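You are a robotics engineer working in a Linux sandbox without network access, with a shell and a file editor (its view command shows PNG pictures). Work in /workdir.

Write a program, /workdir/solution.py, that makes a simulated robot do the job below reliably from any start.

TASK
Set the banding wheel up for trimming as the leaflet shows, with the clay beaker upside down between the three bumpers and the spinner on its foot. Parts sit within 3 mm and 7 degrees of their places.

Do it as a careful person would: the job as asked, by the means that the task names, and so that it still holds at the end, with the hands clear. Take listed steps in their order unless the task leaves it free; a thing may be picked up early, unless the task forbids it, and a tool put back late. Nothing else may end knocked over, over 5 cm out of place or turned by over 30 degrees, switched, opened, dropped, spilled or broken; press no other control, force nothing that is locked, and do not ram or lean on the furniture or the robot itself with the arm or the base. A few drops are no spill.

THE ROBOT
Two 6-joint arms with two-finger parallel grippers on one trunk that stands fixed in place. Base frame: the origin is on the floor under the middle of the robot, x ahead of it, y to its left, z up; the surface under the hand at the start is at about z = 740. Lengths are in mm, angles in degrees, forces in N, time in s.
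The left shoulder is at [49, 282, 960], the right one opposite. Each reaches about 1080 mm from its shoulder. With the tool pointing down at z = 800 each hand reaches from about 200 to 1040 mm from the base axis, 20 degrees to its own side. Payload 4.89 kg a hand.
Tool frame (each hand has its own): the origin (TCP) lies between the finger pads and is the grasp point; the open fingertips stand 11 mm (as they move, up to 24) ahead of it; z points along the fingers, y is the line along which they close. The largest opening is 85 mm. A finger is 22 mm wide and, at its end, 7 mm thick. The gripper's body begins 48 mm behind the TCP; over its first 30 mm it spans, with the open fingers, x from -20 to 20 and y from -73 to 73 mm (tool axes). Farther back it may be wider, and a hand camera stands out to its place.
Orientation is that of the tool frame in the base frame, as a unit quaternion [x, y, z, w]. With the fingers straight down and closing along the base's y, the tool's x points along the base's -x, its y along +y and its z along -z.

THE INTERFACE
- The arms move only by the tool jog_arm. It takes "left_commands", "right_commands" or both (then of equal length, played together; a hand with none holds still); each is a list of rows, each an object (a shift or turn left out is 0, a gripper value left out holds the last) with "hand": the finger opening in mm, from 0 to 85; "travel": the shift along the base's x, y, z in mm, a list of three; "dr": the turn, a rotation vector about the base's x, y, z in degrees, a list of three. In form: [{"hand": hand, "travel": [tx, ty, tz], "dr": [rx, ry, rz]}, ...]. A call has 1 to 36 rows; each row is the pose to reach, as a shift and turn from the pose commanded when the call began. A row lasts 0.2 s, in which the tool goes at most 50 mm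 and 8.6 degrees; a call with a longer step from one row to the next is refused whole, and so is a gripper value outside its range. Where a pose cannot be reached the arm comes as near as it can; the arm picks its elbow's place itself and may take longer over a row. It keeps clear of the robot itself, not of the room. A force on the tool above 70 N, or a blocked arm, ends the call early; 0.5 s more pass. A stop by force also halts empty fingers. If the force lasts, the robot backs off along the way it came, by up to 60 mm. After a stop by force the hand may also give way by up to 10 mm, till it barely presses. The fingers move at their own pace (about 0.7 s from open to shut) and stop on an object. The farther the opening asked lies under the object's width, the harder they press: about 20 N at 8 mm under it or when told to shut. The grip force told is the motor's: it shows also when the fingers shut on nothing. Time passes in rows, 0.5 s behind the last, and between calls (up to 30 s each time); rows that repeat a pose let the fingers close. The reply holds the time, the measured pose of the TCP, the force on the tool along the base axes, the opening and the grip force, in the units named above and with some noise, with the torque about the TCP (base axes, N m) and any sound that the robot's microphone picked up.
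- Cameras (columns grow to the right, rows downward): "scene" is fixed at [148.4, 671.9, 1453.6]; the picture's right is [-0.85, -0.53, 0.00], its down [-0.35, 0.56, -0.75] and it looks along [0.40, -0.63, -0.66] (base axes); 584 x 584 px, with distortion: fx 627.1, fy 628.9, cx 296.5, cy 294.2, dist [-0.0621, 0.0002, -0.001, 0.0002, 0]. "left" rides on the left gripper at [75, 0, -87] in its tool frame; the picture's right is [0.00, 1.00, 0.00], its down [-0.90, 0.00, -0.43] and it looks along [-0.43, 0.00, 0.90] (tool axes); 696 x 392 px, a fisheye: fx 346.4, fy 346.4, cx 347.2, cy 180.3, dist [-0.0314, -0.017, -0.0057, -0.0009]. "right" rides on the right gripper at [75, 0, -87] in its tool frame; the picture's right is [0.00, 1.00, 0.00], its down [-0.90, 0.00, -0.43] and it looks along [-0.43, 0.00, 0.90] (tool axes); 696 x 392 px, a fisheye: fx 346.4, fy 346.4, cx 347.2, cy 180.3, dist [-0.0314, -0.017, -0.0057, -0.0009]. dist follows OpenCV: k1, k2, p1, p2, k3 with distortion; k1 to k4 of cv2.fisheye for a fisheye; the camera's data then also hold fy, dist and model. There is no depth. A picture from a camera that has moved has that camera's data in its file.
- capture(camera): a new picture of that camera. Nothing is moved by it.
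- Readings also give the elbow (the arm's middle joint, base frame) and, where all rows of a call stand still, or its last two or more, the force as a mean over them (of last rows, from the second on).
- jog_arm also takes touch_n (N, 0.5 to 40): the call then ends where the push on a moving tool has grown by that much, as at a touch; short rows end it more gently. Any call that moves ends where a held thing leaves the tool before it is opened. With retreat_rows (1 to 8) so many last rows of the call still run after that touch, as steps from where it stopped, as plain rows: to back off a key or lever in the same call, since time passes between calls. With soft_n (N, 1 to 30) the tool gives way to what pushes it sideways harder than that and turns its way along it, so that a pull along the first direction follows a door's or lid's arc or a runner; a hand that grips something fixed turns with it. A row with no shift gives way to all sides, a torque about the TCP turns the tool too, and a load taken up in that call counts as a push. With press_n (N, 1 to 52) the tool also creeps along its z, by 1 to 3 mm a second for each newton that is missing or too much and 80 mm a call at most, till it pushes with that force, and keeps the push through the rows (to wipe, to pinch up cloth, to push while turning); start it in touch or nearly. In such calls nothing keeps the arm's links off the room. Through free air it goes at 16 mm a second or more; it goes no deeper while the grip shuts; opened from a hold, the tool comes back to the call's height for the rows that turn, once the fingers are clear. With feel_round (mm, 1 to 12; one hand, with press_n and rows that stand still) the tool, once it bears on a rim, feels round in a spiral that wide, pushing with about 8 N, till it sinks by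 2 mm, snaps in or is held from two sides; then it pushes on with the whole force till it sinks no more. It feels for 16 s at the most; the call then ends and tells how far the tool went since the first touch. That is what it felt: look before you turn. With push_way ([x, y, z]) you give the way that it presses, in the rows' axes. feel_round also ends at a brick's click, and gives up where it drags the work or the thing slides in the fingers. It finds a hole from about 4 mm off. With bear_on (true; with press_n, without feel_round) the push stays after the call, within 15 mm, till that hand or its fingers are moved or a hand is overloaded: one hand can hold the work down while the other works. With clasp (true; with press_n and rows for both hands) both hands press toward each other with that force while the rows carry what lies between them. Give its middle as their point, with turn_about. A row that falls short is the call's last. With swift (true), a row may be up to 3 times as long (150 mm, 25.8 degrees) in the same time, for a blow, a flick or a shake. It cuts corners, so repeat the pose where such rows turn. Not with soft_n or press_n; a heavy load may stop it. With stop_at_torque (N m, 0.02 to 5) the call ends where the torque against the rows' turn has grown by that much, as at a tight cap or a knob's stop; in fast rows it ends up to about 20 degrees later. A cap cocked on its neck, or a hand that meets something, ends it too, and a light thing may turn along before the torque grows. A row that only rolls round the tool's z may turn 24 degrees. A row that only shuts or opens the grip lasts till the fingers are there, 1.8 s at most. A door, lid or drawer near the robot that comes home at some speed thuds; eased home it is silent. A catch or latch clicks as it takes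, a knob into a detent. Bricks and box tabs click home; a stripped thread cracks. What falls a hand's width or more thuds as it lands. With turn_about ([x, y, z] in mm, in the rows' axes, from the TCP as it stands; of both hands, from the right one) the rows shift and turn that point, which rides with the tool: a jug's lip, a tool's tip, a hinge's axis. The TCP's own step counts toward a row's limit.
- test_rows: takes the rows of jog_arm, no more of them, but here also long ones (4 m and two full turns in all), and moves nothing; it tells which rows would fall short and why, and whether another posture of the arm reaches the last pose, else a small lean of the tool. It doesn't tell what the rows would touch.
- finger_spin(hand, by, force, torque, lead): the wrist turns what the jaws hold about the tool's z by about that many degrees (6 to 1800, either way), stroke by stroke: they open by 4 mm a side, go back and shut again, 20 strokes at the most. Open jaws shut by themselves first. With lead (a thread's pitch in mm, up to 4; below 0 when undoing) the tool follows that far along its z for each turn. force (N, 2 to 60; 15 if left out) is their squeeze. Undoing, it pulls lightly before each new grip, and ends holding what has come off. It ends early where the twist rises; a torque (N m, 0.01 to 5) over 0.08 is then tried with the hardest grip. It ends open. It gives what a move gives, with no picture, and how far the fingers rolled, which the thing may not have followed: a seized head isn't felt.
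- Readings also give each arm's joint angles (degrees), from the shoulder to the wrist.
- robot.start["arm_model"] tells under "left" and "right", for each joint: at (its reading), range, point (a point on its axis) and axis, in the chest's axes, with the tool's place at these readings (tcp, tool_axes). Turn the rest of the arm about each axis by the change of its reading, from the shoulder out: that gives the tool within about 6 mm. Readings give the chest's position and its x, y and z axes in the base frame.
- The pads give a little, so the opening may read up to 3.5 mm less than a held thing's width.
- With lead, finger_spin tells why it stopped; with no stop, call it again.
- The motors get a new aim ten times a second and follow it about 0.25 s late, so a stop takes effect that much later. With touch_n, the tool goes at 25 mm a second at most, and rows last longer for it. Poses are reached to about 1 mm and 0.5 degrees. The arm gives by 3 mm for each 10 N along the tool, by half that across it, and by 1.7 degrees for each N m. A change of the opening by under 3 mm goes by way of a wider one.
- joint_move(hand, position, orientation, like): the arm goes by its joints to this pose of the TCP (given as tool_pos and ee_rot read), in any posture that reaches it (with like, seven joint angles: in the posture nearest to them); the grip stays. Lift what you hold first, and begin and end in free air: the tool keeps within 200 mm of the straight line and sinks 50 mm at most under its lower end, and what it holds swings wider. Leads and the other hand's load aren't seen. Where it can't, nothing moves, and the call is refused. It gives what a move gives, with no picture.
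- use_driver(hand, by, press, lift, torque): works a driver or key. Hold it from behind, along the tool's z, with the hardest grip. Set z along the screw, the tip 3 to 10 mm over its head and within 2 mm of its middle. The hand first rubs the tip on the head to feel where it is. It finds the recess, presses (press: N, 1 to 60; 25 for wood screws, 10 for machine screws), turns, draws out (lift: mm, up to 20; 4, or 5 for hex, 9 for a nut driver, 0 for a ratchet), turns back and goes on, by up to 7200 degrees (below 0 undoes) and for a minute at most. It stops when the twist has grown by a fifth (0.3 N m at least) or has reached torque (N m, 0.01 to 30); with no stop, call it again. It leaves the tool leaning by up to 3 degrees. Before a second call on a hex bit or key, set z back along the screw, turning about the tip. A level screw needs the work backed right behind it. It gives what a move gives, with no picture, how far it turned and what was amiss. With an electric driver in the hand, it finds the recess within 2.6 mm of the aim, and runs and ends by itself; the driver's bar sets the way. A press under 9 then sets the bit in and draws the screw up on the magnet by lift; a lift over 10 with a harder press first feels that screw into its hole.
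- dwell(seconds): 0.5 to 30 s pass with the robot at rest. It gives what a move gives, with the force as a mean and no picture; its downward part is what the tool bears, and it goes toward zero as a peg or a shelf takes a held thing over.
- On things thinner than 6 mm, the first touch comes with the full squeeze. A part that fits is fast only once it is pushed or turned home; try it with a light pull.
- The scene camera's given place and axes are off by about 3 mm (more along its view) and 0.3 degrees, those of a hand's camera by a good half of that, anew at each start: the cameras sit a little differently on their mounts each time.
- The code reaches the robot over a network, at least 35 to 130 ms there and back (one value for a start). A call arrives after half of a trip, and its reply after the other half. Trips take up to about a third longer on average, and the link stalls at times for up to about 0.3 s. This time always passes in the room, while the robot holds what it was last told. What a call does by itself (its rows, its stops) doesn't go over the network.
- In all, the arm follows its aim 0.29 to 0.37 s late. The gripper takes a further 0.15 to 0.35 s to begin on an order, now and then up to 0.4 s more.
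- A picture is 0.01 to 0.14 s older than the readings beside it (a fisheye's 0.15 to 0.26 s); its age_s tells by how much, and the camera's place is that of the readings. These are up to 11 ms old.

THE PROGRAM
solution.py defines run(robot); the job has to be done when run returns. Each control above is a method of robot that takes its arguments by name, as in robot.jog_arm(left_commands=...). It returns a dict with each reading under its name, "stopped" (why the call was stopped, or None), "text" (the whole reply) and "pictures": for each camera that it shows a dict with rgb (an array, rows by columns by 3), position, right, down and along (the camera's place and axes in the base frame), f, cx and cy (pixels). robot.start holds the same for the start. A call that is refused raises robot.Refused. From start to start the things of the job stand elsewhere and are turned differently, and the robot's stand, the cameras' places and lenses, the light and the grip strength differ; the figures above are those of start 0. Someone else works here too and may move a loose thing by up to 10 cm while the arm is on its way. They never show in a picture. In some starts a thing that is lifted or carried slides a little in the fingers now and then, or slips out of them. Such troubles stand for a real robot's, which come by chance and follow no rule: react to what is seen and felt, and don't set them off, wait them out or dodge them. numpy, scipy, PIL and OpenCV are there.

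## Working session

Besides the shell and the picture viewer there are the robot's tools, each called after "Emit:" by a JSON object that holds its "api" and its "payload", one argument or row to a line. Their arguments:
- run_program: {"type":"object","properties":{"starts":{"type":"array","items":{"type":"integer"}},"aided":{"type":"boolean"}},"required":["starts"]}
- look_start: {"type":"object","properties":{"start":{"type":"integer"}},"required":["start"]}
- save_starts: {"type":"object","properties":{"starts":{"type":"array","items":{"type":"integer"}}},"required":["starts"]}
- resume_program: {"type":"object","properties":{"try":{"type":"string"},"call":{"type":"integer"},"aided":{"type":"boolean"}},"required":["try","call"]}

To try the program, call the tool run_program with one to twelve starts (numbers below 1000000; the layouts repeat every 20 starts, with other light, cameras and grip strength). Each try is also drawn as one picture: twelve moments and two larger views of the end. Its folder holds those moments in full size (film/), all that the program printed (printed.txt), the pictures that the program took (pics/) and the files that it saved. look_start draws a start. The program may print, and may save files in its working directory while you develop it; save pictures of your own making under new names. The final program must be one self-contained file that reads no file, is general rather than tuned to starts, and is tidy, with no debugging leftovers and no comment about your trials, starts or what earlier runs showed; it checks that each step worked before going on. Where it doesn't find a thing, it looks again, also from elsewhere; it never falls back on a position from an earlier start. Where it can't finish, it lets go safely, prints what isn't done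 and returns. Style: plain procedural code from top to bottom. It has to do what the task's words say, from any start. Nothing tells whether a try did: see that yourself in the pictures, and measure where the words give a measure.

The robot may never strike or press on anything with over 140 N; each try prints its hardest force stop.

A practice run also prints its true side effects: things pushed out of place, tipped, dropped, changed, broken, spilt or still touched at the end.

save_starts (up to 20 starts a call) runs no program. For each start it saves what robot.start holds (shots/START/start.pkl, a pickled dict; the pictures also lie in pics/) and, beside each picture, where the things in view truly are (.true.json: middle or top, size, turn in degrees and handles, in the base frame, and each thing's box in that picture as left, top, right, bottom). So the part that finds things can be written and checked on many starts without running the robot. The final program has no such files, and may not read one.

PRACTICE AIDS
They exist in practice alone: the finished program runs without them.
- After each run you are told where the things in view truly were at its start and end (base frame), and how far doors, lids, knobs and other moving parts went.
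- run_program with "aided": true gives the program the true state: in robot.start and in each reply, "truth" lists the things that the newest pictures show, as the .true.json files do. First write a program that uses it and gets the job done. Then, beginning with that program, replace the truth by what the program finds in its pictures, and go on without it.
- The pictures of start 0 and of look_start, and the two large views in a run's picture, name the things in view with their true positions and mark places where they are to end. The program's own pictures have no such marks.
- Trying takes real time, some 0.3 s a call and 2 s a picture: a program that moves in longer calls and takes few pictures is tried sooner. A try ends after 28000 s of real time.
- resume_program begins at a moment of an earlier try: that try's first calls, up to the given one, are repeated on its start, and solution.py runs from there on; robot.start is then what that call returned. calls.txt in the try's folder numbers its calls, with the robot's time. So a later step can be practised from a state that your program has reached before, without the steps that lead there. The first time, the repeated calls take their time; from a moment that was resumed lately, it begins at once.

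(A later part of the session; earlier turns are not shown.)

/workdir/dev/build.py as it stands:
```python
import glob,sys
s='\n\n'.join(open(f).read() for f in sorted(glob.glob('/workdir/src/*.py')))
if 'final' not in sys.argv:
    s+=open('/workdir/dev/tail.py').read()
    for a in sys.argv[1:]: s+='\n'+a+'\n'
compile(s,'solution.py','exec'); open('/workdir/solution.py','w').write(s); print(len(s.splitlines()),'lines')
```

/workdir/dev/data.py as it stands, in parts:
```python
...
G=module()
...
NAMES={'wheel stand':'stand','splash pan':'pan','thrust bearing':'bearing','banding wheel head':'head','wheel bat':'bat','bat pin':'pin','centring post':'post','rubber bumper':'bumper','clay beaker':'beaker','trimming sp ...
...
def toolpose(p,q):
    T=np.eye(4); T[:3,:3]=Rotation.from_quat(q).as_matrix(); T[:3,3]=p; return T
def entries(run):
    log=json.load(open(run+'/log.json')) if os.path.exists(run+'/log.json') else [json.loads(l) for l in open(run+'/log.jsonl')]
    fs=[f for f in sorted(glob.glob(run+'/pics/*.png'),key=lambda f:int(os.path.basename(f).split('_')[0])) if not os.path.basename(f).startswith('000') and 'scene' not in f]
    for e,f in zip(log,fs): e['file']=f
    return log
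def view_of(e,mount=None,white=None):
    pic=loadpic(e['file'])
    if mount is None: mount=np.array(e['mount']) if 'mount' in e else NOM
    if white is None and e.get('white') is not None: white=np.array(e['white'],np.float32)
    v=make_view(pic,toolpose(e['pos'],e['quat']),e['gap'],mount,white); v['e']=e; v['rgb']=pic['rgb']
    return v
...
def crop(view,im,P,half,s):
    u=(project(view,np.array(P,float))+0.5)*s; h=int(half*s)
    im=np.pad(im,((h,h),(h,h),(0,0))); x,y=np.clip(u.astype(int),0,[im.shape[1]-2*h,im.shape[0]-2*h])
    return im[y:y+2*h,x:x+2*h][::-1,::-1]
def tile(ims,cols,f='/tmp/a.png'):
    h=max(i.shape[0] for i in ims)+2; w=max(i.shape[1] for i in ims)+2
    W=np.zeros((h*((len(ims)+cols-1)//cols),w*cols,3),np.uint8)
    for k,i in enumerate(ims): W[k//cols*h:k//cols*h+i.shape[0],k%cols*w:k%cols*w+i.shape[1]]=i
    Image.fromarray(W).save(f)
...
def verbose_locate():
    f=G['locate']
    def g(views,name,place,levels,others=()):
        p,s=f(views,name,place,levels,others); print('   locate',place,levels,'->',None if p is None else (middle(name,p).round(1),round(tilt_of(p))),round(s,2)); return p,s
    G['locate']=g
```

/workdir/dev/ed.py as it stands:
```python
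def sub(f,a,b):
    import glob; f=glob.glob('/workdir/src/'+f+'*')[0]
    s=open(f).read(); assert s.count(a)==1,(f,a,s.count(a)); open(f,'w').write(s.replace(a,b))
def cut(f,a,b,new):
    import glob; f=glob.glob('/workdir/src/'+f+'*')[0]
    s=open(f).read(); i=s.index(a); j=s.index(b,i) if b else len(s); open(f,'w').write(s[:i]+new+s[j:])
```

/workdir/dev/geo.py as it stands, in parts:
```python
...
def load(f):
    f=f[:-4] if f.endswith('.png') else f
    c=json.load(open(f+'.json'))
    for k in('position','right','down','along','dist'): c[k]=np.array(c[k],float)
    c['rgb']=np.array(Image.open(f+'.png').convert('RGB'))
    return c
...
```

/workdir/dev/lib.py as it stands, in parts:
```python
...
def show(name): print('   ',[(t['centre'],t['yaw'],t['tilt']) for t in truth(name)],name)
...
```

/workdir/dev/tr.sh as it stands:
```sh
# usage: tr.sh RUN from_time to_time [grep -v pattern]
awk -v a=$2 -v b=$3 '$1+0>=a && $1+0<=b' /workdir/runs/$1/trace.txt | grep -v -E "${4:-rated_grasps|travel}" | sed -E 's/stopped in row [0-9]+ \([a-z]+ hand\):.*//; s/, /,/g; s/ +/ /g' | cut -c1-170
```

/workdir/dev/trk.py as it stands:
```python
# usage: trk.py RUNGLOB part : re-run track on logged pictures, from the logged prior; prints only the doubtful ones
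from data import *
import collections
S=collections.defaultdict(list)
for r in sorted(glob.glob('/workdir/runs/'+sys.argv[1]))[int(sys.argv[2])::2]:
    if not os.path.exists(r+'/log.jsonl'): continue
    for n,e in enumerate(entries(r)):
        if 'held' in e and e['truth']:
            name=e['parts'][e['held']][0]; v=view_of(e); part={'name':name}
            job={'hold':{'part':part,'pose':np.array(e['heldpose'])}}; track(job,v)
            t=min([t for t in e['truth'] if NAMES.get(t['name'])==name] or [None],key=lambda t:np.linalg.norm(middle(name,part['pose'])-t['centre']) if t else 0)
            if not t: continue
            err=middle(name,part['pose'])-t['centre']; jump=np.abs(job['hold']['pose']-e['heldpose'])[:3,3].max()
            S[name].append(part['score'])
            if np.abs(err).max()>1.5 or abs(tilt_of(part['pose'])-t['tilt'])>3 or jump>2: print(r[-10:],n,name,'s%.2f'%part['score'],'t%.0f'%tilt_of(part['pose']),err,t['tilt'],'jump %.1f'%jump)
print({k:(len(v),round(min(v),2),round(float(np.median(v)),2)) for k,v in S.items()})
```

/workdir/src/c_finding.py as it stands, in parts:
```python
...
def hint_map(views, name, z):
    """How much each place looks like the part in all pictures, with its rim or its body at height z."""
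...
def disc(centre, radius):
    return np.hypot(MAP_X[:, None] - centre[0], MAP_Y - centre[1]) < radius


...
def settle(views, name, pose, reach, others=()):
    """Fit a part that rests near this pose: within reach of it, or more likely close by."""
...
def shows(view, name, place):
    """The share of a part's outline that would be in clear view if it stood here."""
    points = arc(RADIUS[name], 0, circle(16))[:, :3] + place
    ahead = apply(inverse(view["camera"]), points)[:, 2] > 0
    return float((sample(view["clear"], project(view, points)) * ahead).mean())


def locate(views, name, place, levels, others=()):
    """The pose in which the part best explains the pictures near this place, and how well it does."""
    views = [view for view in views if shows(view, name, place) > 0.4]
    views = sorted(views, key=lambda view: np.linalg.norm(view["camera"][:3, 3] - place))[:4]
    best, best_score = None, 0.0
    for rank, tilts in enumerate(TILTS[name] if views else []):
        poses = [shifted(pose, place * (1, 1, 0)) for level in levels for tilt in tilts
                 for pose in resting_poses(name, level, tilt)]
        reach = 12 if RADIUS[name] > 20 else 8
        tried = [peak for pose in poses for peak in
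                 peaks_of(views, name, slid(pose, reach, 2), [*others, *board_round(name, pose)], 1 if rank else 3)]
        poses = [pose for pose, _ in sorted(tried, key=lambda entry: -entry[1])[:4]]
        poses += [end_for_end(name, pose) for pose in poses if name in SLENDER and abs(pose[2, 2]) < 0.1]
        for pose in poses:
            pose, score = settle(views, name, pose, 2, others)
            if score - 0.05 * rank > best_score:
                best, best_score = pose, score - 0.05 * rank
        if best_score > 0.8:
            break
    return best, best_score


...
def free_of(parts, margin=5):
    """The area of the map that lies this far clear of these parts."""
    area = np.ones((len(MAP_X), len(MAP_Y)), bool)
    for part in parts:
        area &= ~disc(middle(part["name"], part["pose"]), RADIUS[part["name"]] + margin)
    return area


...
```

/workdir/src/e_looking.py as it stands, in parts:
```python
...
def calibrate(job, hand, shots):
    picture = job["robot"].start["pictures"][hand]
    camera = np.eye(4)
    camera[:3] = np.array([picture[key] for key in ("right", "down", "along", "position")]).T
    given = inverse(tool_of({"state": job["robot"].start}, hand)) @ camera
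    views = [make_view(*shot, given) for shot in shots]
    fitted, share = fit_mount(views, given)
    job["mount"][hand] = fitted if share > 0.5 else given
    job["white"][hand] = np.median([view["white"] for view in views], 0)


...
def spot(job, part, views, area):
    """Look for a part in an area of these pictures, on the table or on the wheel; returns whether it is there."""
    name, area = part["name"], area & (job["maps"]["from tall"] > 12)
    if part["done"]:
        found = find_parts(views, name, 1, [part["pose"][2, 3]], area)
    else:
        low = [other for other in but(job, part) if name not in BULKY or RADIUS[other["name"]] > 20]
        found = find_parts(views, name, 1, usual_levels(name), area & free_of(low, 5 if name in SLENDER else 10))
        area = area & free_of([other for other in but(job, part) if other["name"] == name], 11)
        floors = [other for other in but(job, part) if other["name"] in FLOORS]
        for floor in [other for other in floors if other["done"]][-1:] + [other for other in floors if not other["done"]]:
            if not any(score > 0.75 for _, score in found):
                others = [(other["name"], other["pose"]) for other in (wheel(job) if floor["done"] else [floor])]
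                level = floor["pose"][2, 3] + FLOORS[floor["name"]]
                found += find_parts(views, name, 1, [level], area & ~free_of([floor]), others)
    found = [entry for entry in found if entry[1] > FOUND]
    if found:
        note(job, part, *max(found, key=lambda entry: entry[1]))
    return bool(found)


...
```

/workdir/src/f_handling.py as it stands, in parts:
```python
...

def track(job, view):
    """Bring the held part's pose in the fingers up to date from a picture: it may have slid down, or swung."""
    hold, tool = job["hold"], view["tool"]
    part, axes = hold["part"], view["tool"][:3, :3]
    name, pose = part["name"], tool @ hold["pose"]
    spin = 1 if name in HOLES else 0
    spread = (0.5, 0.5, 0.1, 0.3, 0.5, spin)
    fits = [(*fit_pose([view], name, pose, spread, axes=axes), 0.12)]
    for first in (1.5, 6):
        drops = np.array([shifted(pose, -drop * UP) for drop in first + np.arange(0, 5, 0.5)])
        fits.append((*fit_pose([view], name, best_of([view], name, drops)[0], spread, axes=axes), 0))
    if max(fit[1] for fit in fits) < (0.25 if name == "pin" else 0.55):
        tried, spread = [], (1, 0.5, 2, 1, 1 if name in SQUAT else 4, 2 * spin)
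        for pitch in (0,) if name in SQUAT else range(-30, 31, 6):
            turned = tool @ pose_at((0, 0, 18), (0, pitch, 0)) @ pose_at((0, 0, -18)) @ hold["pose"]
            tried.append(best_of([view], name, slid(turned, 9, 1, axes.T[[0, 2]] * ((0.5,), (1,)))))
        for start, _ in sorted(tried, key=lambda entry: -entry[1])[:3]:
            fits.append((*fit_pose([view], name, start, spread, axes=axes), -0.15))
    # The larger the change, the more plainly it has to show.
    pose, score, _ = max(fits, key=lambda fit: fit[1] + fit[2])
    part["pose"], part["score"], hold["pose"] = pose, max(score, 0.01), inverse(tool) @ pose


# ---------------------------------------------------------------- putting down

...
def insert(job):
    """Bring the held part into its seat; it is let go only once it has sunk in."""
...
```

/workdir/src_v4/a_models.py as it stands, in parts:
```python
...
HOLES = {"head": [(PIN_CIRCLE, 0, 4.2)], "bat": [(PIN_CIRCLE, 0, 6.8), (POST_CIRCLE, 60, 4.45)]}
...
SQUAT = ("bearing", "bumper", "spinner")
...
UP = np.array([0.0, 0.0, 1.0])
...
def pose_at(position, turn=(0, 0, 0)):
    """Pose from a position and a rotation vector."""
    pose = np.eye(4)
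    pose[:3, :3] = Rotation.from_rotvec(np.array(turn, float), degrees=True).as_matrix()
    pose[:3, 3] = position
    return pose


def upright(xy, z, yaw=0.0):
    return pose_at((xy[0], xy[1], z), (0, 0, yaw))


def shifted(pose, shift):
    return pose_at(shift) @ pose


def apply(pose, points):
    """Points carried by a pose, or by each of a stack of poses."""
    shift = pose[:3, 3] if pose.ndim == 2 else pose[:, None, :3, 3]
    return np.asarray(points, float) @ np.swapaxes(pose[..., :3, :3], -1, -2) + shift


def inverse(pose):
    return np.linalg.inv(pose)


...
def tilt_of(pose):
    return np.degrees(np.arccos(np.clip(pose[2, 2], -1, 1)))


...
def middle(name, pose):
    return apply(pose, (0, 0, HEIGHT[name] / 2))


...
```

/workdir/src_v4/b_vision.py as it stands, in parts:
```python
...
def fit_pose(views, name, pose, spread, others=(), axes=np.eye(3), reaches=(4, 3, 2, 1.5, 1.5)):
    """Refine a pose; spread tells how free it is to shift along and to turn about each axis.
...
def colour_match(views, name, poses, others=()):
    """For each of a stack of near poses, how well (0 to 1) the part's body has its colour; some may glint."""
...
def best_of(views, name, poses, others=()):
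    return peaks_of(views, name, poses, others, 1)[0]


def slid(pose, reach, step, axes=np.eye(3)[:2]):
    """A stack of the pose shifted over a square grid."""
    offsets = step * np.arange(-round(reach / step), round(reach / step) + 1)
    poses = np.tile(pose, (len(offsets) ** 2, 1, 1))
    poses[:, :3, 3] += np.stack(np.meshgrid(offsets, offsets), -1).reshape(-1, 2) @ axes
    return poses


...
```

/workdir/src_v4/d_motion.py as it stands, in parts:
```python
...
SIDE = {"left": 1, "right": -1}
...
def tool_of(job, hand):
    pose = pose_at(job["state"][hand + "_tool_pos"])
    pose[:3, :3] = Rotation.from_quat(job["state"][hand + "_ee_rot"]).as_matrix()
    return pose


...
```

View /tmp/a.png

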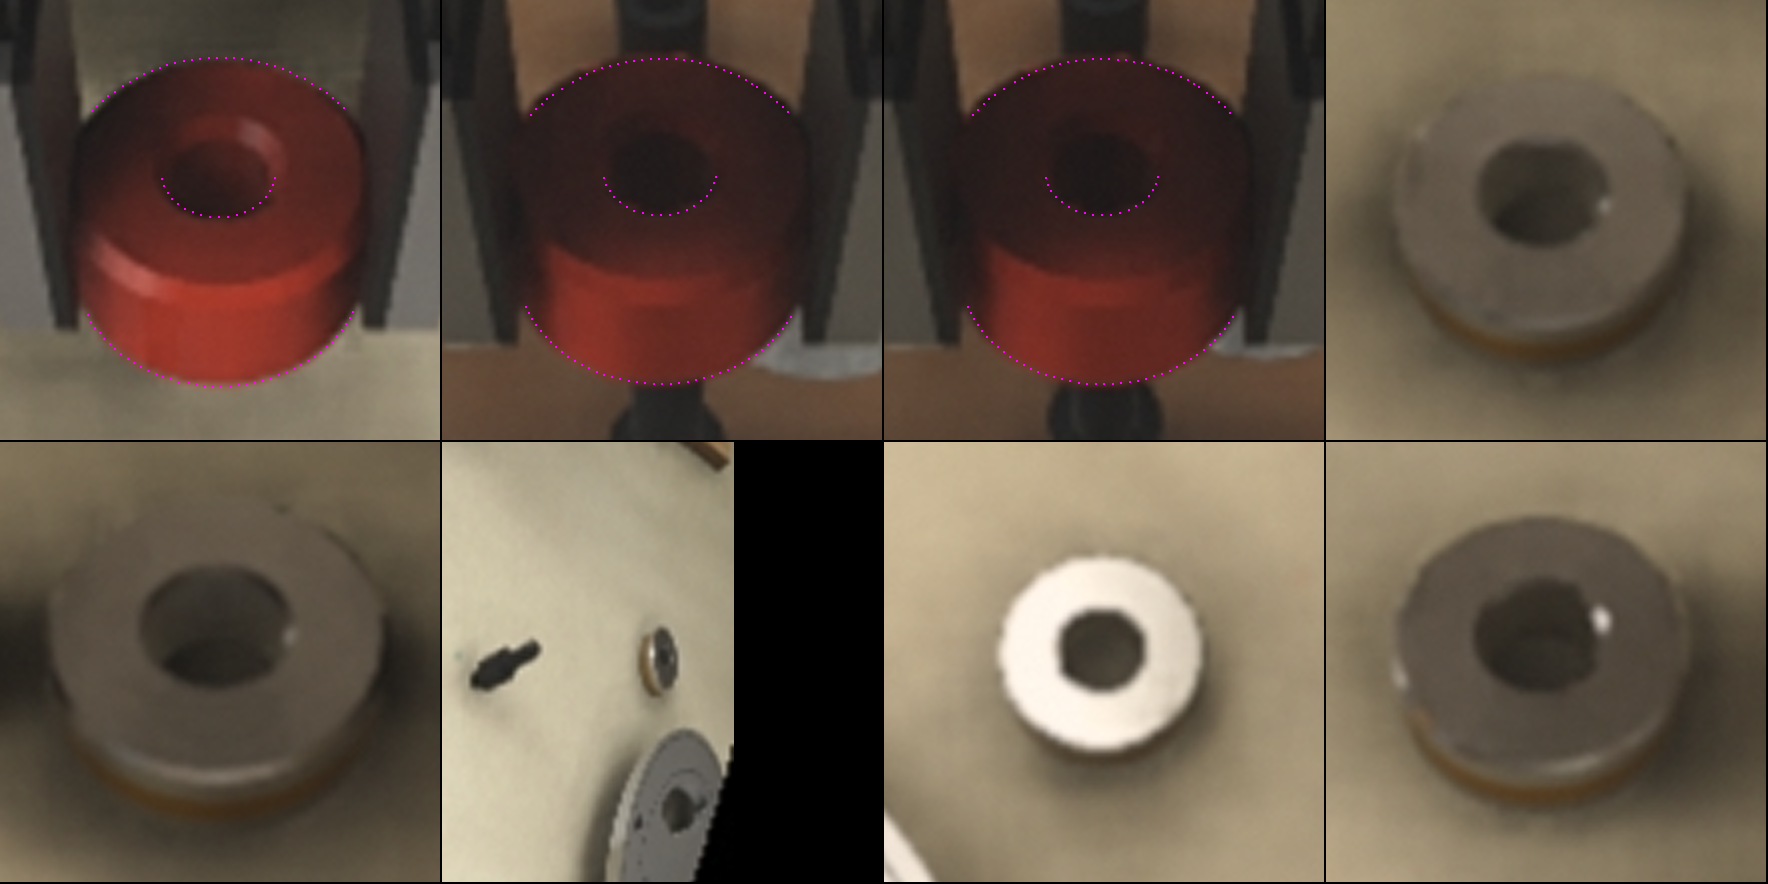

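```bash
cd /workdir/dev; cat > slides.py <<'E'
from data import *
for r in sorted(sum([glob.glob('/workdir/runs/'+p+'*') for p in sys.argv[1:]],[])):
    if not os.path.exists(r+'/log.jsonl'): continue
    prev=None
    for n,e in enumerate([json.loads(l) for l in open(r+'/log.jsonl')]):
        if 'held' not in e or not e['truth']: prev=None; continue
        name=e['parts'][e['held']][0]; tool=toolpose(e['pos'],e['quat']); m=middle(name,tool@np.array(e['heldpose']))
        T=[t for t in e['truth'] if NAMES.get(t['name'])==name]
        if not T: continue
        t=min(T,key=lambda t:np.linalg.norm(m-t['centre'])); c=apply(inverse(tool),t['centre'])
        if prev is None: prev=middle(name,np.array(e['heldpose'])); first=True
        d=c-prev
        if np.abs(d).max()>1.9: print(r[-12:],n,name,'first' if first else '',d.round(1),t['tilt'],'lean %.0f'%(180-tilt_of(tool)))
        prev=c; first=False
E
python3 slides.py 01[5-9] 02
```

```text
s/015_start3 25 bearing  [-2.3 -0.2  1.1] 0 lean 1
s/015_start4 37 head first [ 3.3  0.4 -1.1] 24 lean 0
s/016_start0 96 beaker  [ 2.3  0.3 -1.1] 13 lean 0
s/017_start2 33 pan first [ 0.8  0.7 -1.9] 0 lean 0
/019_start14 115 beaker  [ 5.4 -0.3 -1.4] 25 lean 0
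/019_start16 101 post first [ 5.3  0.2 -9. ] 0 lean 0
/019_start16 169 bumper  [ 0.3 -1.1 -2.8] 0 lean 0
/019_start16 197 bumper  [ 0.3 -0.1 -3.9] 1 lean 1
s/019_start5 34 post first [-8.5  0.4  6.9] 90 lean 35
s/019_start5 87 post first [2.3 0.1 6.4] 180 lean 0
s/019_start5 111 post first [ 2.5 -0.1  5.5] 180 lean 0
s/019_start7 140 bearing first [ 2.  -0.  -0.6] 44 lean 0
s/019_start7 192 bearing first [2.4 0.5 0.6] 44 lean 0
s/019_start7 249 bearing first [2.1 0.1 0. ] 44 lean 0
s/019_start7 258 bearing first [ 2.3 -0.2 -0.1] 42 lean 0
/020_start11 69 bat first [ 2.5 -0.5 -0.2] 0 lean 0
/020_start11 110 beaker  [-0.6  0.1  4.5] 0 lean 1
s/020_start6 68 pin  [-0.8  0.4  2.9] 1 lean 1
/021_start20 23 bearing  [-0.  -0.8  2.9] 0 lean 1
/021_start20 99 beaker  [0.4 0.3 6.3] 1 lean 0
/021_start24 16 pan first [ 1.1  0.4 -2. ] 0 lean 1
/021_start25 196 pan  [-0.4  0.3  2.4] 1 lean 0
/021_start25 232 bat first [ 2.2 -0.1 -0.5] 0 lean 0
/021_start29 31 pan  [0.9 0.3 3.3] 1 lean 1
/021_start35 61 bat first [1.9 1.3 0.2] 0 lean 0
/021_start36 55 bat  [ 0.6 -0.3  5.2] 1 lean 0
/021_start38 69 bat first [-2.1 -0.7 -0.9] 0 lean 0
026_start101 73 bat first [ 2.1 -0.8  0.1] 0 lean 0
026_start127 34 pan first [ 1.5 -0.3 -2.2] 0 lean 0
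026_start134 69 pin first [0.7 0.2 2. ] 1 lean 0
026_start134 77 bat  [0.6 0.1 4.8] 1 lean 0
026_start172 44 pin first [5.9 0.  0.3] 2 lean 0
027_start125 68 head  [-5.7  0.   2.8] 0 lean 0
027_start125 114 bumper  [-0.2 -0.3 -2.8] 0 lean 0
027_start139 106 head  [ 5.2 -0.1  1.1] 2 lean 1
027_start148 19 pan  [-0.4  0.3  6. ] 1 lean 1
027_start148 93 beaker  [-0.1 -0.   6.4] 1 lean 1
027_start153 30 pan first [ 1.5  0.2 -2.2] 0 lean 1
```

```bash
cd /workdir; cat > /tmp/e.py <<'E'
import sys; sys.path.insert(0,'dev')
from ed import *
cut('f','def track(job, view):','# ---------------------------------------------------------------- putting down','''def track(job, view):
    """Bring the held part's pose in the fingers up to date from a picture: it may have slid, or swung."""
    hold, tool = job["hold"], view["tool"]
    part, axes = hold["part"], view["tool"][:3, :3]
    name, pose = part["name"], tool @ hold["pose"]
    spin = 1 if name in HOLES else 0
    starts = [pose]
    for first in (-6, 1.5, 6):
        starts.append(best_of([view], name, np.array([shifted(pose, -(first + i / 2) * UP) for i in range(10)]))[0])
    fits = [fit_pose([view], name, start, (0.5, 0.5, 0.1, 0.3, 0.5, spin), axes=axes) for start in starts]
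    if max(score for _, score in fits) < (0.25 if name == "pin" else 0.55):
        tried = []
        for pitch in (0,) if name in SQUAT else range(-30, 31, 6):
            turned = tool @ pose_at((0, 0, 18), (0, pitch, 0)) @ pose_at((0, 0, -18)) @ hold["pose"]
            tried.append(best_of([view], name, slid(turned, 9, 1, axes.T[[0, 2]] * ((0.5,), (1,)))))
        for start, _ in sorted(tried, key=lambda entry: -entry[1])[:3]:
            fits.append(fit_pose([view], name, start, (1, 0.5, 2, 1, 1 if name in SQUAT else 4, 2 * spin), axes=axes))
    # The larger a change, the more plainly it has to show.
    changes = [np.linalg.norm((fit - pose) * (0, 0, 30, 1)) + 5 * (i > 0) for i, (fit, _) in enumerate(fits)]
    pose, score = fits[np.argmax([score - 0.015 * change for (_, score), change in zip(fits, changes)])]
    part["pose"], part["score"], hold["pose"] = pose, max(score, 0.01), inverse(tool) @ pose


''')
E
python3 /tmp/e.py; cd dev; sed -i 's/>1.5 or abs(tilt_of(part\[.pose.\])-t\[.tilt.\])>3 or jump>2:/>1.7 or abs(wrap(tilt_of(part["pose"])-t["tilt"],180))>3:/' trk.py; export OMP_NUM_THREADS=1; (python3 trk.py '02[0167]*' 0 > /tmp/c0.txt 2>&1 & python3 trk.py '02[0167]*' 1 > /tmp/c1.txt 2>&1; wait); cat /tmp/c0.txt /tmp/c1.txt
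```

```text
21_start25 214 pin s0.69 t0 [ 1.51  0.75 -1.87] 0 jump 1.5
21_start25 283 spinner s0.90 t0 [ 0.66 -0.37 -1.83] 0 jump 1.5
21_start38 62 pin s0.40 t0 [ 0.76 -0.09 -1.78] 0 jump 0.0
21_start38 63 pin s0.36 t0 [ 1.05  0.14 -1.87] 1 jump 0.1
6_start101 36 pan s0.68 t0 [ 0.97  0.12 -1.82] 1 jump 0.1
6_start134 69 pin s0.58 t0 [ 0.39 -0.15  1.99] 1 jump 0.3
6_start134 70 pin s0.70 t0 [-0.78 -0.58  2.35] 1 jump 1.1
7_start125 116 bumper s0.48 t0 [ 0.82 -0.86 -1.78] 0 jump 1.5
7_start153 30 pan s0.57 t2 [ 1.3  -0.61 -2.3 ] 0 jump 0.4
7_start153 31 pan s0.86 t0 [ 1.56 -1.33 -2.83] 2 jump 0.1
{'post': (148, 0.39, 0.71), 'pan': (47, 0.5, 0.71), 'bearing': (72, 0.62, 0.76), 'head': (63, 0.78, 0.87), 'pin': (158, 0.27, 0.57), 'bat': (45, 0.58, 0.88), 'bumper': (129, 0.48, 0.8), 'beaker': (47, 0.65, 0.88), 'spinner': (40, 0.8, 0.94)}
20_start19 58 pin s0.67 t0 [-0.56  0.22  1.86] 0 jump 1.4
21_start24 16 pan s0.52 t2 [ 1.39 -0.71 -2.04] 0 jump 1.0
6_start172 44 pin s0.39 t0 [ 6.33  0.2  -8.68] 2 jump 9.0
6_start172 45 pin s0.37 t0 [ 5.34  4.09 -8.88] 2 jump 0.1
6_start172 71 post s0.51 t1 [ 0.64  0.93 10.36] 11 jump 0.1
26_start23 278 post s0.68 t2 [-1.36 -0.69  1.88] 2 jump 1.3
{'pan': (47, 0.47, 0.69), 'bearing': (50, 0.57, 0.81), 'head': (46, 0.78, 0.87), 'pin': (158, 0.23, 0.52), 'bat': (49, 0.7, 0.89), 'post': (170, 0.51, 0.72), 'bumper': (160, 0.27, 0.8), 'beaker': (52, 0.65, 0.87), 'spinner': (52, 0.37, 0.93)}
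```

```bash
cd /workdir; cat > /tmp/e.py <<'E'
import sys; sys.path.insert(0,'dev')
from ed import *
sub('c','''            if score - 0.05 * rank > best_score:
''','''            if score - 0.05 * rank > best_score and not (rank and tilt_of(pose) < 3):
''')
E
python3 /tmp/e.py; cd dev; cat > t.py <<'E'
from data import *
import collections
C=collections.Counter()
for r in sorted(glob.glob('/workdir/runs/*')):
    if not os.path.exists(r+'/log.jsonl'): continue
    for n,l in enumerate(open(r+'/log.jsonl')):
        for t in json.loads(l)['truth'] or []:
            if t['tilt']>150 and NAMES.get(t['name']) not in ('pin','post',None): C[r[-12:],t['name']]+=1
print(C)
E
python3 t.py; ls ../start0 ../start0/pics; cat ../start0/pics/000_scene.json | head -c 600; ls ../shots/0/ ../shots/0/pics; python3 -c "
import json;d=json.load(open('/workdir/shots/0/pics/000_scene.true.json'));print(type(d)); print(json.dumps(d)[:1500])"
```

```text
Counter({('027_start125', 'thrust bearing'): 111})
../start0:
pics

../start0/pics:
000_left.json
000_left.png
000_right.json
000_right.png
000_scene.json
000_scene.png
{"position": [148.4, 671.9, 1453.6], "right": [-0.8468, -0.5318, 0.0], "down": [-0.3532, 0.5624, -0.7476], "along": [0.3976, -0.6331, -0.6641], "f": 627.1, "cx": 296.5, "cy": 294.2, "fy": 628.9, "dist": [-0.0621, 0.0002, -0.001, 0.0002, 0], "model": "radial", "age_s": 0.031}../shots/0/:
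pics
start.pkl

../shots/0/pics:
000_left.json
000_left.png
000_left.true.json
000_right.json
000_right.png
000_right.true.json
000_scene.json
000_scene.png
000_scene.true.json
<class 'dict'>
{"time_s": 0.0, "things": [{"name": "wheel stand", "centre": [563.0, -33.0, 781.0], "size": [130.0, 130.0, 83.0], "yaw": -97.0, "tilt": 0, "foot_top_z": [740.0, 823.0], "box": [272, 248, 348, 315]}, {"name": "splash pan", "centre": [358.0, 119.0, 768.0], "size": [200.0, 200.0, 57.0], "yaw": -179.0, "tilt": 0, "foot_top_z": [740.0, 797.0], "box": [308, 321, 454, 451]}, {"name": "thrust bearing", "centre": [689.0, -409.0, 746.0], "size": [32.0, 32.0, 12.0], "yaw": -60.0, "tilt": 0, "foot_top_z": [740.0, 752.0], "box": [343, 164, 357, 177]}, {"name": "banding wheel head", "centre": [343.0, -128.0, 756.0], "size": [150.0, 150.0, 32.0], "yaw": 168.0, "tilt": 0, "foot_top_z": [740.0, 772.0], "box": [408, 260, 500, 325]}, {"name": "wheel bat", "centre": [476.0, -400.0, 763.0], "size": [156.0, 156.0, 10.0], "yaw": -73.0, "tilt": 0, "foot_top_z": [758.0, 768.0], "box": [402, 172, 480, 218]}, {"name": "bat pin", "centre": [690.0, -180.0, 758.0], "size": [12.0, 12.0, 25.0], "yaw": -90.0, "tilt": 0, "foot_top_z": [746.0, 771.0], "box": [291, 210, 297, 220]}, {"name": "centring post", "centre": [784.0, -266.0, 761.0], "size": [14.0, 14.0, 43.0], "yaw": 36.0, "tilt": 0, "foot_top_z": [740.0, 783.0], "box": [275, 172, 281, 191]}, {"name": "rubber bumper", "centre": [729.0, -16.0, 748.0], "size": [28.0, 28.0, 16.0], "yaw": -137.0, "tilt": 0, "foot_top_z": [740.0, 756.0], "box": [219, 251, 235, 266]}, {"name": "bat pin", "centre": [704.0, -65.0, 752.0], "size": [12.0, 12.0, 25.0], "yaw": 172.
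```

```bash
cd /workdir; python3 dev/build.py "_LIMIT=2400"; awk 'NR>=62 && NR<=76' runs/027_start139/calls.txt | cut -c1-100
```

```text
1708 lines
62 137.5 s jog_arm
63 137.5 s capture
64 142.4 s jog_arm
65 142.5 s capture
66 146.0 s jog_arm
67 146.0 s capture
68 149.5 s jog_arm
69 149.6 s capture
70 155.0 s jog_arm
71 155.0 s capture
72 157.9 s jog_arm
73 158.0 s capture
74 161.1 s jog_arm
75 161.2 s capture
76 166.0 s jog_arm
```

Emit:
{"api": "resume_program", "payload": {
  "try": "027_start139",
  "call": 73,
  "aided": true
}}

```text
start 139: the program ran to its end; ended at 176 s after 14 calls; force stops 0; side effects: none; picture: runs/028_start139/film.png
truly, at the start (base frame, mm): wheel stand middle [789.0, 33.0, 781.0], turned -85.0 degrees; splash pan middle [531.0, 229.0, 768.0], turned -70.0 degrees; thrust bearing middle [788.0, -412.0, 746.0], turned -23.0 degrees; banding wheel head middle [582.0, -151.0, 756.0], turned -42.0 degrees; wheel bat middle [675.0, -390.0, 763.0], turned -90.0 degrees; bat pin middle [801.0, -136.0, 758.0], turned -93.0 degrees; centring post middle [675.0, 58.0, 761.0], turned 163.0 degrees; rubber bumper middle [726.0, 290.0, 748.0], turned 154.0 degrees; bat pin middle [799.0, -171.0, 758.0], turned -93.0 degrees; centring post middle [852.0, -67.0, 761.0], turned -104.0 degrees; rubber bumper middle [797.0, 244.0, 748.0], turned -50.0 degrees; bat pin middle [797.0, -206.0, 758.0], turned -93.0 degrees; centring post middle [557.0, -358.0, 761.0], turned 20.0 degrees; rubber bumper middle [810.0, 307.0, 748.0], turned -126.0 degrees; clay beaker middle [535.0, 419.0, 773.0], turned -91.0 degrees; trimming spinner middle [706.0, 415.0, 747.0], turned -94.0 degrees
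truly, at the end (base frame, mm): wheel stand middle [713.0, -30.0, 781.0], turned -83.0 degrees; splash pan middle [531.0, 229.0, 768.0], turned -70.0 degrees; thrust bearing middle [788.0, -412.0, 746.0], turned -23.0 degrees; banding wheel head middle [582.0, -151.0, 756.0], turned -42.0 degrees; wheel bat middle [675.0, -390.0, 763.0], turned -90.0 degrees; bat pin middle [801.0, -136.0, 758.0], turned -93.0 degrees; centring post middle [621.0, 41.0, 762.0], turned 148.0 degrees; rubber bumper middle [726.0, 290.0, 748.0], turned 154.0 degrees; bat pin middle [799.0, -171.0, 758.0], turned -93.0 degrees; centring post middle [852.0, -67.0, 761.0], turned -104.0 degrees; rubber bumper middle [797.0, 244.0, 748.0], turned -50.0 degrees; bat pin middle [797.0, -206.0, 758.0], turned -93.0 degrees; centring post middle [557.0, -358.0, 761.0], turned 20.0 degrees; rubber bumper middle [810.0, 307.0, 748.0], turned -126.0 degrees; clay beaker middle [535.0, 419.0, 773.0], turned -91.0 degrees; trimming spinner middle [706.0, 415.0, 747.0], turned -94.0 degrees
n _attempt(job,action)
  File "solution.py", line 1612, in attempt
    action(job)
    ~~~~~~^^^^^
  File "solution.py", line 1668, in g
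    try: r=f(*a,**k)
           ~^^^^^^^^
  File "solution.py", line 1078, in survey
    views = sweep(job, 0)
  File "solution.py", line 1668, in g
    try: r=f(*a,**k)
           ~^^^^^^^^
  File "solution.py", line 1058, in sweep
    calibrate(job, hand, shots)
    ~~~~~~~~~^^^^^^^^^^^^^^^^^^
  File "solution.py", line 1064, in calibrate
    picture = job["robot"].start["pictures"][hand]
              ~~~~~~~~~~~~~~~~~~~~~~~~~~~~~~^^^^^^
KeyError: 'right'
```

```bash
cd /workdir/dev; cat > t.py <<'E'
from data import *
def cam(c):
    m=np.eye(4); m[:3]=np.array([c[k] for k in("right","down","along","position")]).T; return m
for r in ('027_start23','027_start130'):
  L=entries('/workdir/runs/'+r); out=[]
  for e in L[:12]:
    m=inverse(toolpose(e['pos'],e['quat']))@cam(json.load(open(e['file'][:-4]+'.json')))
    out.append([*m[:3,3],*Rotation.from_matrix(m[:3,:3]).as_rotvec(degrees=True)])
  out=np.array(out); print(out[:6].mean(0),out[:6].std(0),out[6:].mean(0),out[6:].std(0))
E
python3 t.py; awk 'NR>=55 && NR<=61' ../runs/027_start139/calls.txt | cut -c1-100
```

```text
[ 74.98   0.47 -87.38 -20.12 -19.99  88.37] [0.16 0.23 0.25 0.01 0.02 0.04] [ 75.03  -0.35 -88.1  -20.12 -19.97  88.33] [0.27 0.13 0.15 0.01 0.01 0.01]
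[ 74.58   0.07 -87.23 -19.99 -19.88  88.37] [0.09 0.14 0.21 0.02 0.02 0.01] [ 75.22  -0.15 -87.97 -19.96 -19.88  88.37] [0.16 0.13 0.1  0.03 0.04 0.02]
55 127.2 s jog_arm
56 128.9 s jog_arm
57 130.1 s jog_arm
58 131.3 s jog_arm
59 131.4 s capture
60 133.7 s jog_arm
61 133.8 s capture
```

Emit:
{"api": "resume_program", "payload": {
  "try": "027_start139",
  "call": 72,
  "aided": true
}}

```text
start 139: the program ran to its end; ended at 176 s after 14 calls; force stops 0; side effects: none; picture: runs/029_start139/film.png
truly, at the start (base frame, mm): wheel stand middle [789.0, 33.0, 781.0], turned -85.0 degrees; splash pan middle [531.0, 229.0, 768.0], turned -70.0 degrees; thrust bearing middle [788.0, -412.0, 746.0], turned -23.0 degrees; banding wheel head middle [582.0, -151.0, 756.0], turned -42.0 degrees; wheel bat middle [675.0, -390.0, 763.0], turned -90.0 degrees; bat pin middle [801.0, -136.0, 758.0], turned -93.0 degrees; centring post middle [675.0, 58.0, 761.0], turned 163.0 degrees; rubber bumper middle [726.0, 290.0, 748.0], turned 154.0 degrees; bat pin middle [799.0, -171.0, 758.0], turned -93.0 degrees; centring post middle [852.0, -67.0, 761.0], turned -104.0 degrees; rubber bumper middle [797.0, 244.0, 748.0], turned -50.0 degrees; bat pin middle [797.0, -206.0, 758.0], turned -93.0 degrees; centring post middle [557.0, -358.0, 761.0], turned 20.0 degrees; rubber bumper middle [810.0, 307.0, 748.0], turned -126.0 degrees; clay beaker middle [535.0, 419.0, 773.0], turned -91.0 degrees; trimming spinner middle [706.0, 415.0, 747.0], turned -94.0 degrees
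truly, at the end (base frame, mm): wheel stand middle [713.0, -30.0, 781.0], turned -83.0 degrees; splash pan middle [531.0, 229.0, 768.0], turned -70.0 degrees; thrust bearing middle [788.0, -412.0, 746.0], turned -23.0 degrees; banding wheel head middle [582.0, -151.0, 756.0], turned -42.0 degrees; wheel bat middle [675.0, -390.0, 763.0], turned -90.0 degrees; bat pin middle [801.0, -136.0, 758.0], turned -93.0 degrees; centring post middle [621.0, 41.0, 762.0], turned 148.0 degrees; rubber bumper middle [726.0, 290.0, 748.0], turned 154.0 degrees; bat pin middle [799.0, -171.0, 758.0], turned -93.0 degrees; centring post middle [852.0, -67.0, 761.0], turned -104.0 degrees; rubber bumper middle [797.0, 244.0, 748.0], turned -50.0 degrees; bat pin middle [797.0, -206.0, 758.0], turned -93.0 degrees; centring post middle [557.0, -358.0, 761.0], turned 20.0 degrees; rubber bumper middle [810.0, 307.0, 748.0], turned -126.0 degrees; clay beaker middle [535.0, 419.0, 773.0], turned -91.0 degrees; trimming spinner middle [706.0, 415.0, 747.0], turned -94.0 degrees
n _attempt(job,action)
  File "solution.py", line 1612, in attempt
    action(job)
    ~~~~~~^^^^^
  File "solution.py", line 1668, in g
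    try: r=f(*a,**k)
           ~^^^^^^^^
  File "solution.py", line 1078, in survey
    views = sweep(job, 0)
  File "solution.py", line 1668, in g
    try: r=f(*a,**k)
           ~^^^^^^^^
  File "solution.py", line 1058, in sweep
    calibrate(job, hand, shots)
    ~~~~~~~~~^^^^^^^^^^^^^^^^^^
  File "solution.py", line 1064, in calibrate
    picture = job["robot"].start["pictures"][hand]
              ~~~~~~~~~~~~~~~~~~~~~~~~~~~~~~^^^^^^
KeyError: 'right'
```

```bash
cd /workdir; cat > /tmp/e.py <<'E'
import sys; sys.path.insert(0,'dev')
from ed import *
sub('e','''    picture = job["robot"].start["pictures"][hand]
''','''    """Find how a hand's camera sits on its mount, and how it sees the table's colour."""
    picture, tool, _ = shots[0]
''')
sub('e','''    given = inverse(tool_of({"state": job["robot"].start}, hand)) @ camera
''','''    given = inverse(tool) @ camera
''')
E
python3 /tmp/e.py; python3 dev/build.py "_LIMIT=2400"
```

```text
1709 lines
```

Emit:
{"api": "resume_program", "payload": {
  "try": "027_start139",
  "call": 72,
  "aided": true
}}

```text
start 139: the program ran to its end; ended at 2458 s after 866 calls; force stops 0; side effects: none; picture: runs/030_start139/film.png
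truly, at the start (base frame, mm): wheel stand middle [789.0, 33.0, 781.0], turned -85.0 degrees; splash pan middle [531.0, 229.0, 768.0], turned -70.0 degrees; thrust bearing middle [788.0, -412.0, 746.0], turned -23.0 degrees; banding wheel head middle [582.0, -151.0, 756.0], turned -42.0 degrees; wheel bat middle [675.0, -390.0, 763.0], turned -90.0 degrees; bat pin middle [801.0, -136.0, 758.0], turned -93.0 degrees; centring post middle [675.0, 58.0, 761.0], turned 163.0 degrees; rubber bumper middle [726.0, 290.0, 748.0], turned 154.0 degrees; bat pin middle [799.0, -171.0, 758.0], turned -93.0 degrees; centring post middle [852.0, -67.0, 761.0], turned -104.0 degrees; rubber bumper middle [797.0, 244.0, 748.0], turned -50.0 degrees; bat pin middle [797.0, -206.0, 758.0], turned -93.0 degrees; centring post middle [557.0, -358.0, 761.0], turned 20.0 degrees; rubber bumper middle [810.0, 307.0, 748.0], turned -126.0 degrees; clay beaker middle [535.0, 419.0, 773.0], turned -91.0 degrees; trimming spinner middle [706.0, 415.0, 747.0], turned -94.0 degrees
truly, at the end (base frame, mm): wheel stand middle [713.0, -30.0, 781.0], turned -83.0 degrees; splash pan middle [531.0, 229.0, 768.0], turned -70.0 degrees; thrust bearing middle [788.0, -412.0, 746.0], turned -23.0 degrees; banding wheel head middle [582.0, -151.0, 756.0], turned -42.0 degrees; wheel bat middle [675.0, -390.0, 763.0], turned -90.0 degrees; bat pin middle [801.0, -136.0, 758.0], turned -93.0 degrees; centring post middle [621.0, 41.0, 762.0], turned 148.0 degrees; rubber bumper middle [726.0, 290.0, 748.0], turned 154.0 degrees; bat pin middle [799.0, -171.0, 758.0], turned -93.0 degrees; centring post middle [852.0, -67.0, 761.0], turned -104.0 degrees; rubber bumper middle [797.0, 244.0,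 748.0], turned -50.0 degrees; bat pin middle [797.0, -206.0, 758.0], turned -93.0 degrees; centring post middle [557.0, -358.0, 761.0], turned 20.0 degrees; rubber bumper middle [810.0, 307.0, 748.0], turned -126.0 degrees; clay beaker middle [535.0, 419.0, 773.0], turned -91.0 degrees; trimming spinner middle [706.0, 415.0, 747.0], turned -94.0 degrees
Setback: the beaker is not to be found
Setback: the beaker is not to be found
Setback: the beaker is not to be found
Setback: the beaker is not to be found
Setback: the beaker is not to be found
Setback: the beaker is not to be found
Setback: the beaker is not to be found
Setback: the beaker is not to be found
Setback: the beaker is not to be found
Traceback (most recent call last):
  File "solution.py", line 1700, in run
    try: _run(robot)
         ~~~~^^^^^^^
  File "solution.py", line 1625, in run
    attempt(job, next_step if job["parts"] else survey)
    ~~~~~~~^^^^^^^^^^^^^^^^^^^^^^^^^^^^^^^^^^^^^^^^^^^^
  File "solution.py", line 1706, in attempt
    if job['state']['clock']>_LIMIT: raise TimeoutError('practice time limit')
                                     ^^^^^^^^^^^^^^^^^^^^^^^^^^^^^^^^^^^^^^^^^
TimeoutError: practice time limit
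```

```bash
cd /workdir; bash dev/tr.sh 030_start139 0 620 'travel|rated_grasps|align' | cut -c1-150 | head -50; ls runs/030_start139/pics | head -5; wc -l runs/030_start139/log.jsonl; ls runs/030_start139/pics/*.png | wc -l
```

```text
 157.9 survey 
 161.2 sweep 
 191.5 inspect beaker@[259.2,-388.0,768.0] t90 s0.70 ERR[-275.8,-807.0,-5.0] T0
 229.9 spot: #13 False beaker@[259.2,-388.0,768.0] t90 s0.00 ERR[-275.8,-807.0,-5.0] T0
 229.9 inspect: beaker@[259.2,-388.0,768.0] t90 s0.00 ERR[-275.8,-807.0,-5.0] T0
 229.9 inspect bearing@[788.1,-412.9,746.0] t0 s0.60 ERR[0.1,-0.9,0.0] T0
 241.2 spot: #15 True bearing@[788.0,-411.8,746.0] t0 s0.59 ERR[-0.0,0.2,0.0] T0
 241.2 inspect: True bearing@[788.0,-411.8,746.0] t0 s0.59 ERR[-0.0,0.2,0.0] T0
 241.2 survey: 
 stand@[713.0,-30.8,781.6] t0 s0.71 ERR[0.0,-0.8,0.6] T0
 pan@[530.0,227.9,768.3] t0 s0.72 ERR[-1.0,-1.1,0.3] T0
 head@[582.3,-151.1,756.0] t0 s0.80 ERR[0.3,-0.1,0.0] T0 dyaw0.1
 bat@[675.2,-390.2,763.0] t0 s0.82 ERR[0.2,-0.2,0.0] T0 dyaw-0.1
 beaker@[259.2,-388.0,768.0] t90 s0.00 ERR[-275.8,-807.0,-5.0] T0
 spinner@[705.7,414.4,747.0] t0 s0.84 ERR[-0.3,-0.6,0.0] T0
 bumper@[809.8,305.9,748.0] t0 s0.87 ERR[-0.2,-1.1,0.0] T0
 bumper@[796.5,242.4,748.0] t0 s0.86 ERR[-0.5,-1.6,0.0] T0
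 bumper@[725.8,288.5,748.0] t0 s0.80 ERR[-0.2,-1.5,0.0] T0
 pin@[800.8,-137.5,758.5] t0 s0.86 ERR[-0.2,-1.5,0.5] T0
 pin@[796.6,-207.2,758.5] t0 s0.86 ERR[-0.4,-1.2,0.5] T0
 pin@[798.7,-172.5,758.5] t0 s0.83 ERR[-0.3,-1.5,0.5] T0
 post@[557.0,-358.3,761.5] t0 s0.88 ERR[-0.0,-0.3,0.5] T0
 post@[851.0,-68.6,761.5] t0 s0.76 ERR[-1.0,-1.6,0.5] T0
 post@[620.2,39.5,761.5] t0 s0.73 ERR[-0.8,-1.5,-0.5] T0
 bearing@[788.0,-411.8,746.0] t0 s0.59 ERR[-0.0,0.2,0.0] T0
 241.2 review 
 267.2 confirm: #17 True stand@[712.7,-30.9,781.6] t0 s0.74 ERR[-0.3,-0.9,0.6] T0
 267.2 search beaker@[259.2,-388.0,768.0] t90 s0.00 ERR[-275.8,-807.0,-5.0] T0
 282.5 spot: #20 False beaker@[259.2,-388.0,768.0] t90 s0.00 ERR[-275.8,-807.0,-5.0] T0
 301.0 spot: #23 False beaker@[259.2,-388.0,768.0] t90 s0.00 ERR[-275.8,-807.0,-5.0] T0
 301.0 sweep 
 359.3 spot: #35 True beaker@[259.6,-408.0,768.0] t90 s0.68 ERR[-275.4,-827.0,-5.0] T0
 359.3 inspect beaker@[259.6,-408.0,768.0] t90 s0.68 ERR[-275.4,-827.0,-5.0] T0
 398.1 spot: #37 False beaker@[259.6,-408.0,768.0] t90 s0.00 ERR[-275.4,-827.0,-5.0] T0
 398.1 inspect: beaker@[259.6,-408.0,768.0] t90 s0.00 ERR[-275.4,-827.0,-5.0] T0
 398.1 spot: #37 True beaker@[259.3,-388.7,768.0] t90 s0.49 ERR[-275.7,-807.7,-5.0] T0
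 398.1 inspect beaker@[259.3,-388.7,768.0] t90 s0.49 ERR[-275.7,-807.7,-5.0] T0
 435.8 spot: #39 False beaker@[259.3,-388.7,768.0] t90 s0.00 ERR[-275.7,-807.7,-5.0] T0
 435.8 inspect: beaker@[259.3,-388.7,768.0] t90 s0.00 ERR[-275.7,-807.7,-5.0] T0
 435.8 sweep 
 480.0 spot: #51 False beaker@[259.3,-388.7,768.0] t90 s0.00 ERR[-275.7,-807.7,-5.0] T0
 480.0 search: beaker@[259.3,-388.7,768.0] t90 s0.00 ERR[-275.7,-807.7,-5.0] T0
 480.0 recover 
 480.0 review 
 520.5 confirm: #53 True stand@[712.5,-30.6,781.6] t0 s0.74 ERR[-0.5,-0.6,0.6] T0
 520.5 search beaker@[259.3,-388.7,768.0] t90 s0.00 ERR[-275.7,-807.7,-5.0] T0
 534.8 spot: #56 False beaker@[259.3,-388.7,768.0] t90 s0.00 ERR[-275.7,-807.7,-5.0] T0
 555.3 spot: #59 False beaker@[259.3,-388.7,768.0] t90 s0.00 ERR[-275.7,-807.7,-5.0] T0
 555.3 sweep 
 613.0 spot: #71 True beaker@[265.4,-413.6,768.0] t90 s0.49 ERR[-269.6,-832.6,-5.0] T0
095_right.json
095_right.png
097_right.json
097_right.png
099_right.json
328 runs/030_start139/log.jsonl
328
```

```bash
cd /workdir/dev; cat > t.py <<'E'
from data import *
r='/workdir/runs/030_start139'
L=entries(r)[:12]; M={h:np.array([e for e in entries(r) if e['hand']==h and 'mount' in e][0]['mount']) for h in SIDE}
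V=[view_of(e,M[e['hand']]) for e in L]
p=upright((535,419),740); ims=[]; s=3
for v in V:
    if shows(v,'beaker',middle('beaker',p))>0.4:
        im=cv2.resize(v['rgb'],None,fx=s,fy=s,interpolation=cv2.INTER_CUBIC); ims.append(crop(v,im,middle('beaker',p),55,s))
        print(v['camera'][:3,3].round(),v['white'],colour_match([v],'beaker',p[None]),settle([v],'beaker',p,2)[1])
h=hint_map(V,'beaker',806); print(h.max(),h[disc((535,419),10)].max(),(h>h[disc((535,419),10)].max()).sum())
verbose_locate(); G['find_parts'](V,'beaker',1,[740],free_of([]))
tile(ims+[np.repeat(np.clip(h/h.max()*255,0,255).astype(np.uint8)[::-2,::-2,None],3,2)],5)
E
python3 t.py
```

```text
[ 304. -181. 1137.] [170.17 164.44 142.27] [1.] 0.7916666865348816
[ 306.   87. 1130.] [192.03 188.07 165.63] [1.] 0.6884908676147461
[ 516.   92. 1138.] [165.64 160.85 140.31] [1.] 0.6528769135475159
[ 519.  354. 1137.] [174.5  170.19 149.01] [1.] 0.735750675201416
[ 304.  354. 1133.] [180.71 176.59 154.98] [1.] 0.5842475891113281
0.59115523 0.59115523 0
   locate [534. 416. 806.] [740] -> (array([534.4, 418.3, 773. ]), 0) 0.57
   locate [1040. -390.  806.] [740] -> (array([1042.3, -396. ,  773. ]), 0) 0.27
   locate [ 272. -292.  806.] [740] -> (array([ 259.4, -280.7,  768. ]), 90) 0.52
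   locate [694. 606. 806.] [740] -> (array([688. , 623.5, 768. ]), 90) 0.14
   locate [272. 316. 806.] [740] -> (array([259.5, 325.5, 768. ]), 90) 0.53
   locate [ 272. -398.  806.] [740] -> (array([ 259.2, -388.2,  768. ]), 90) 0.68
```

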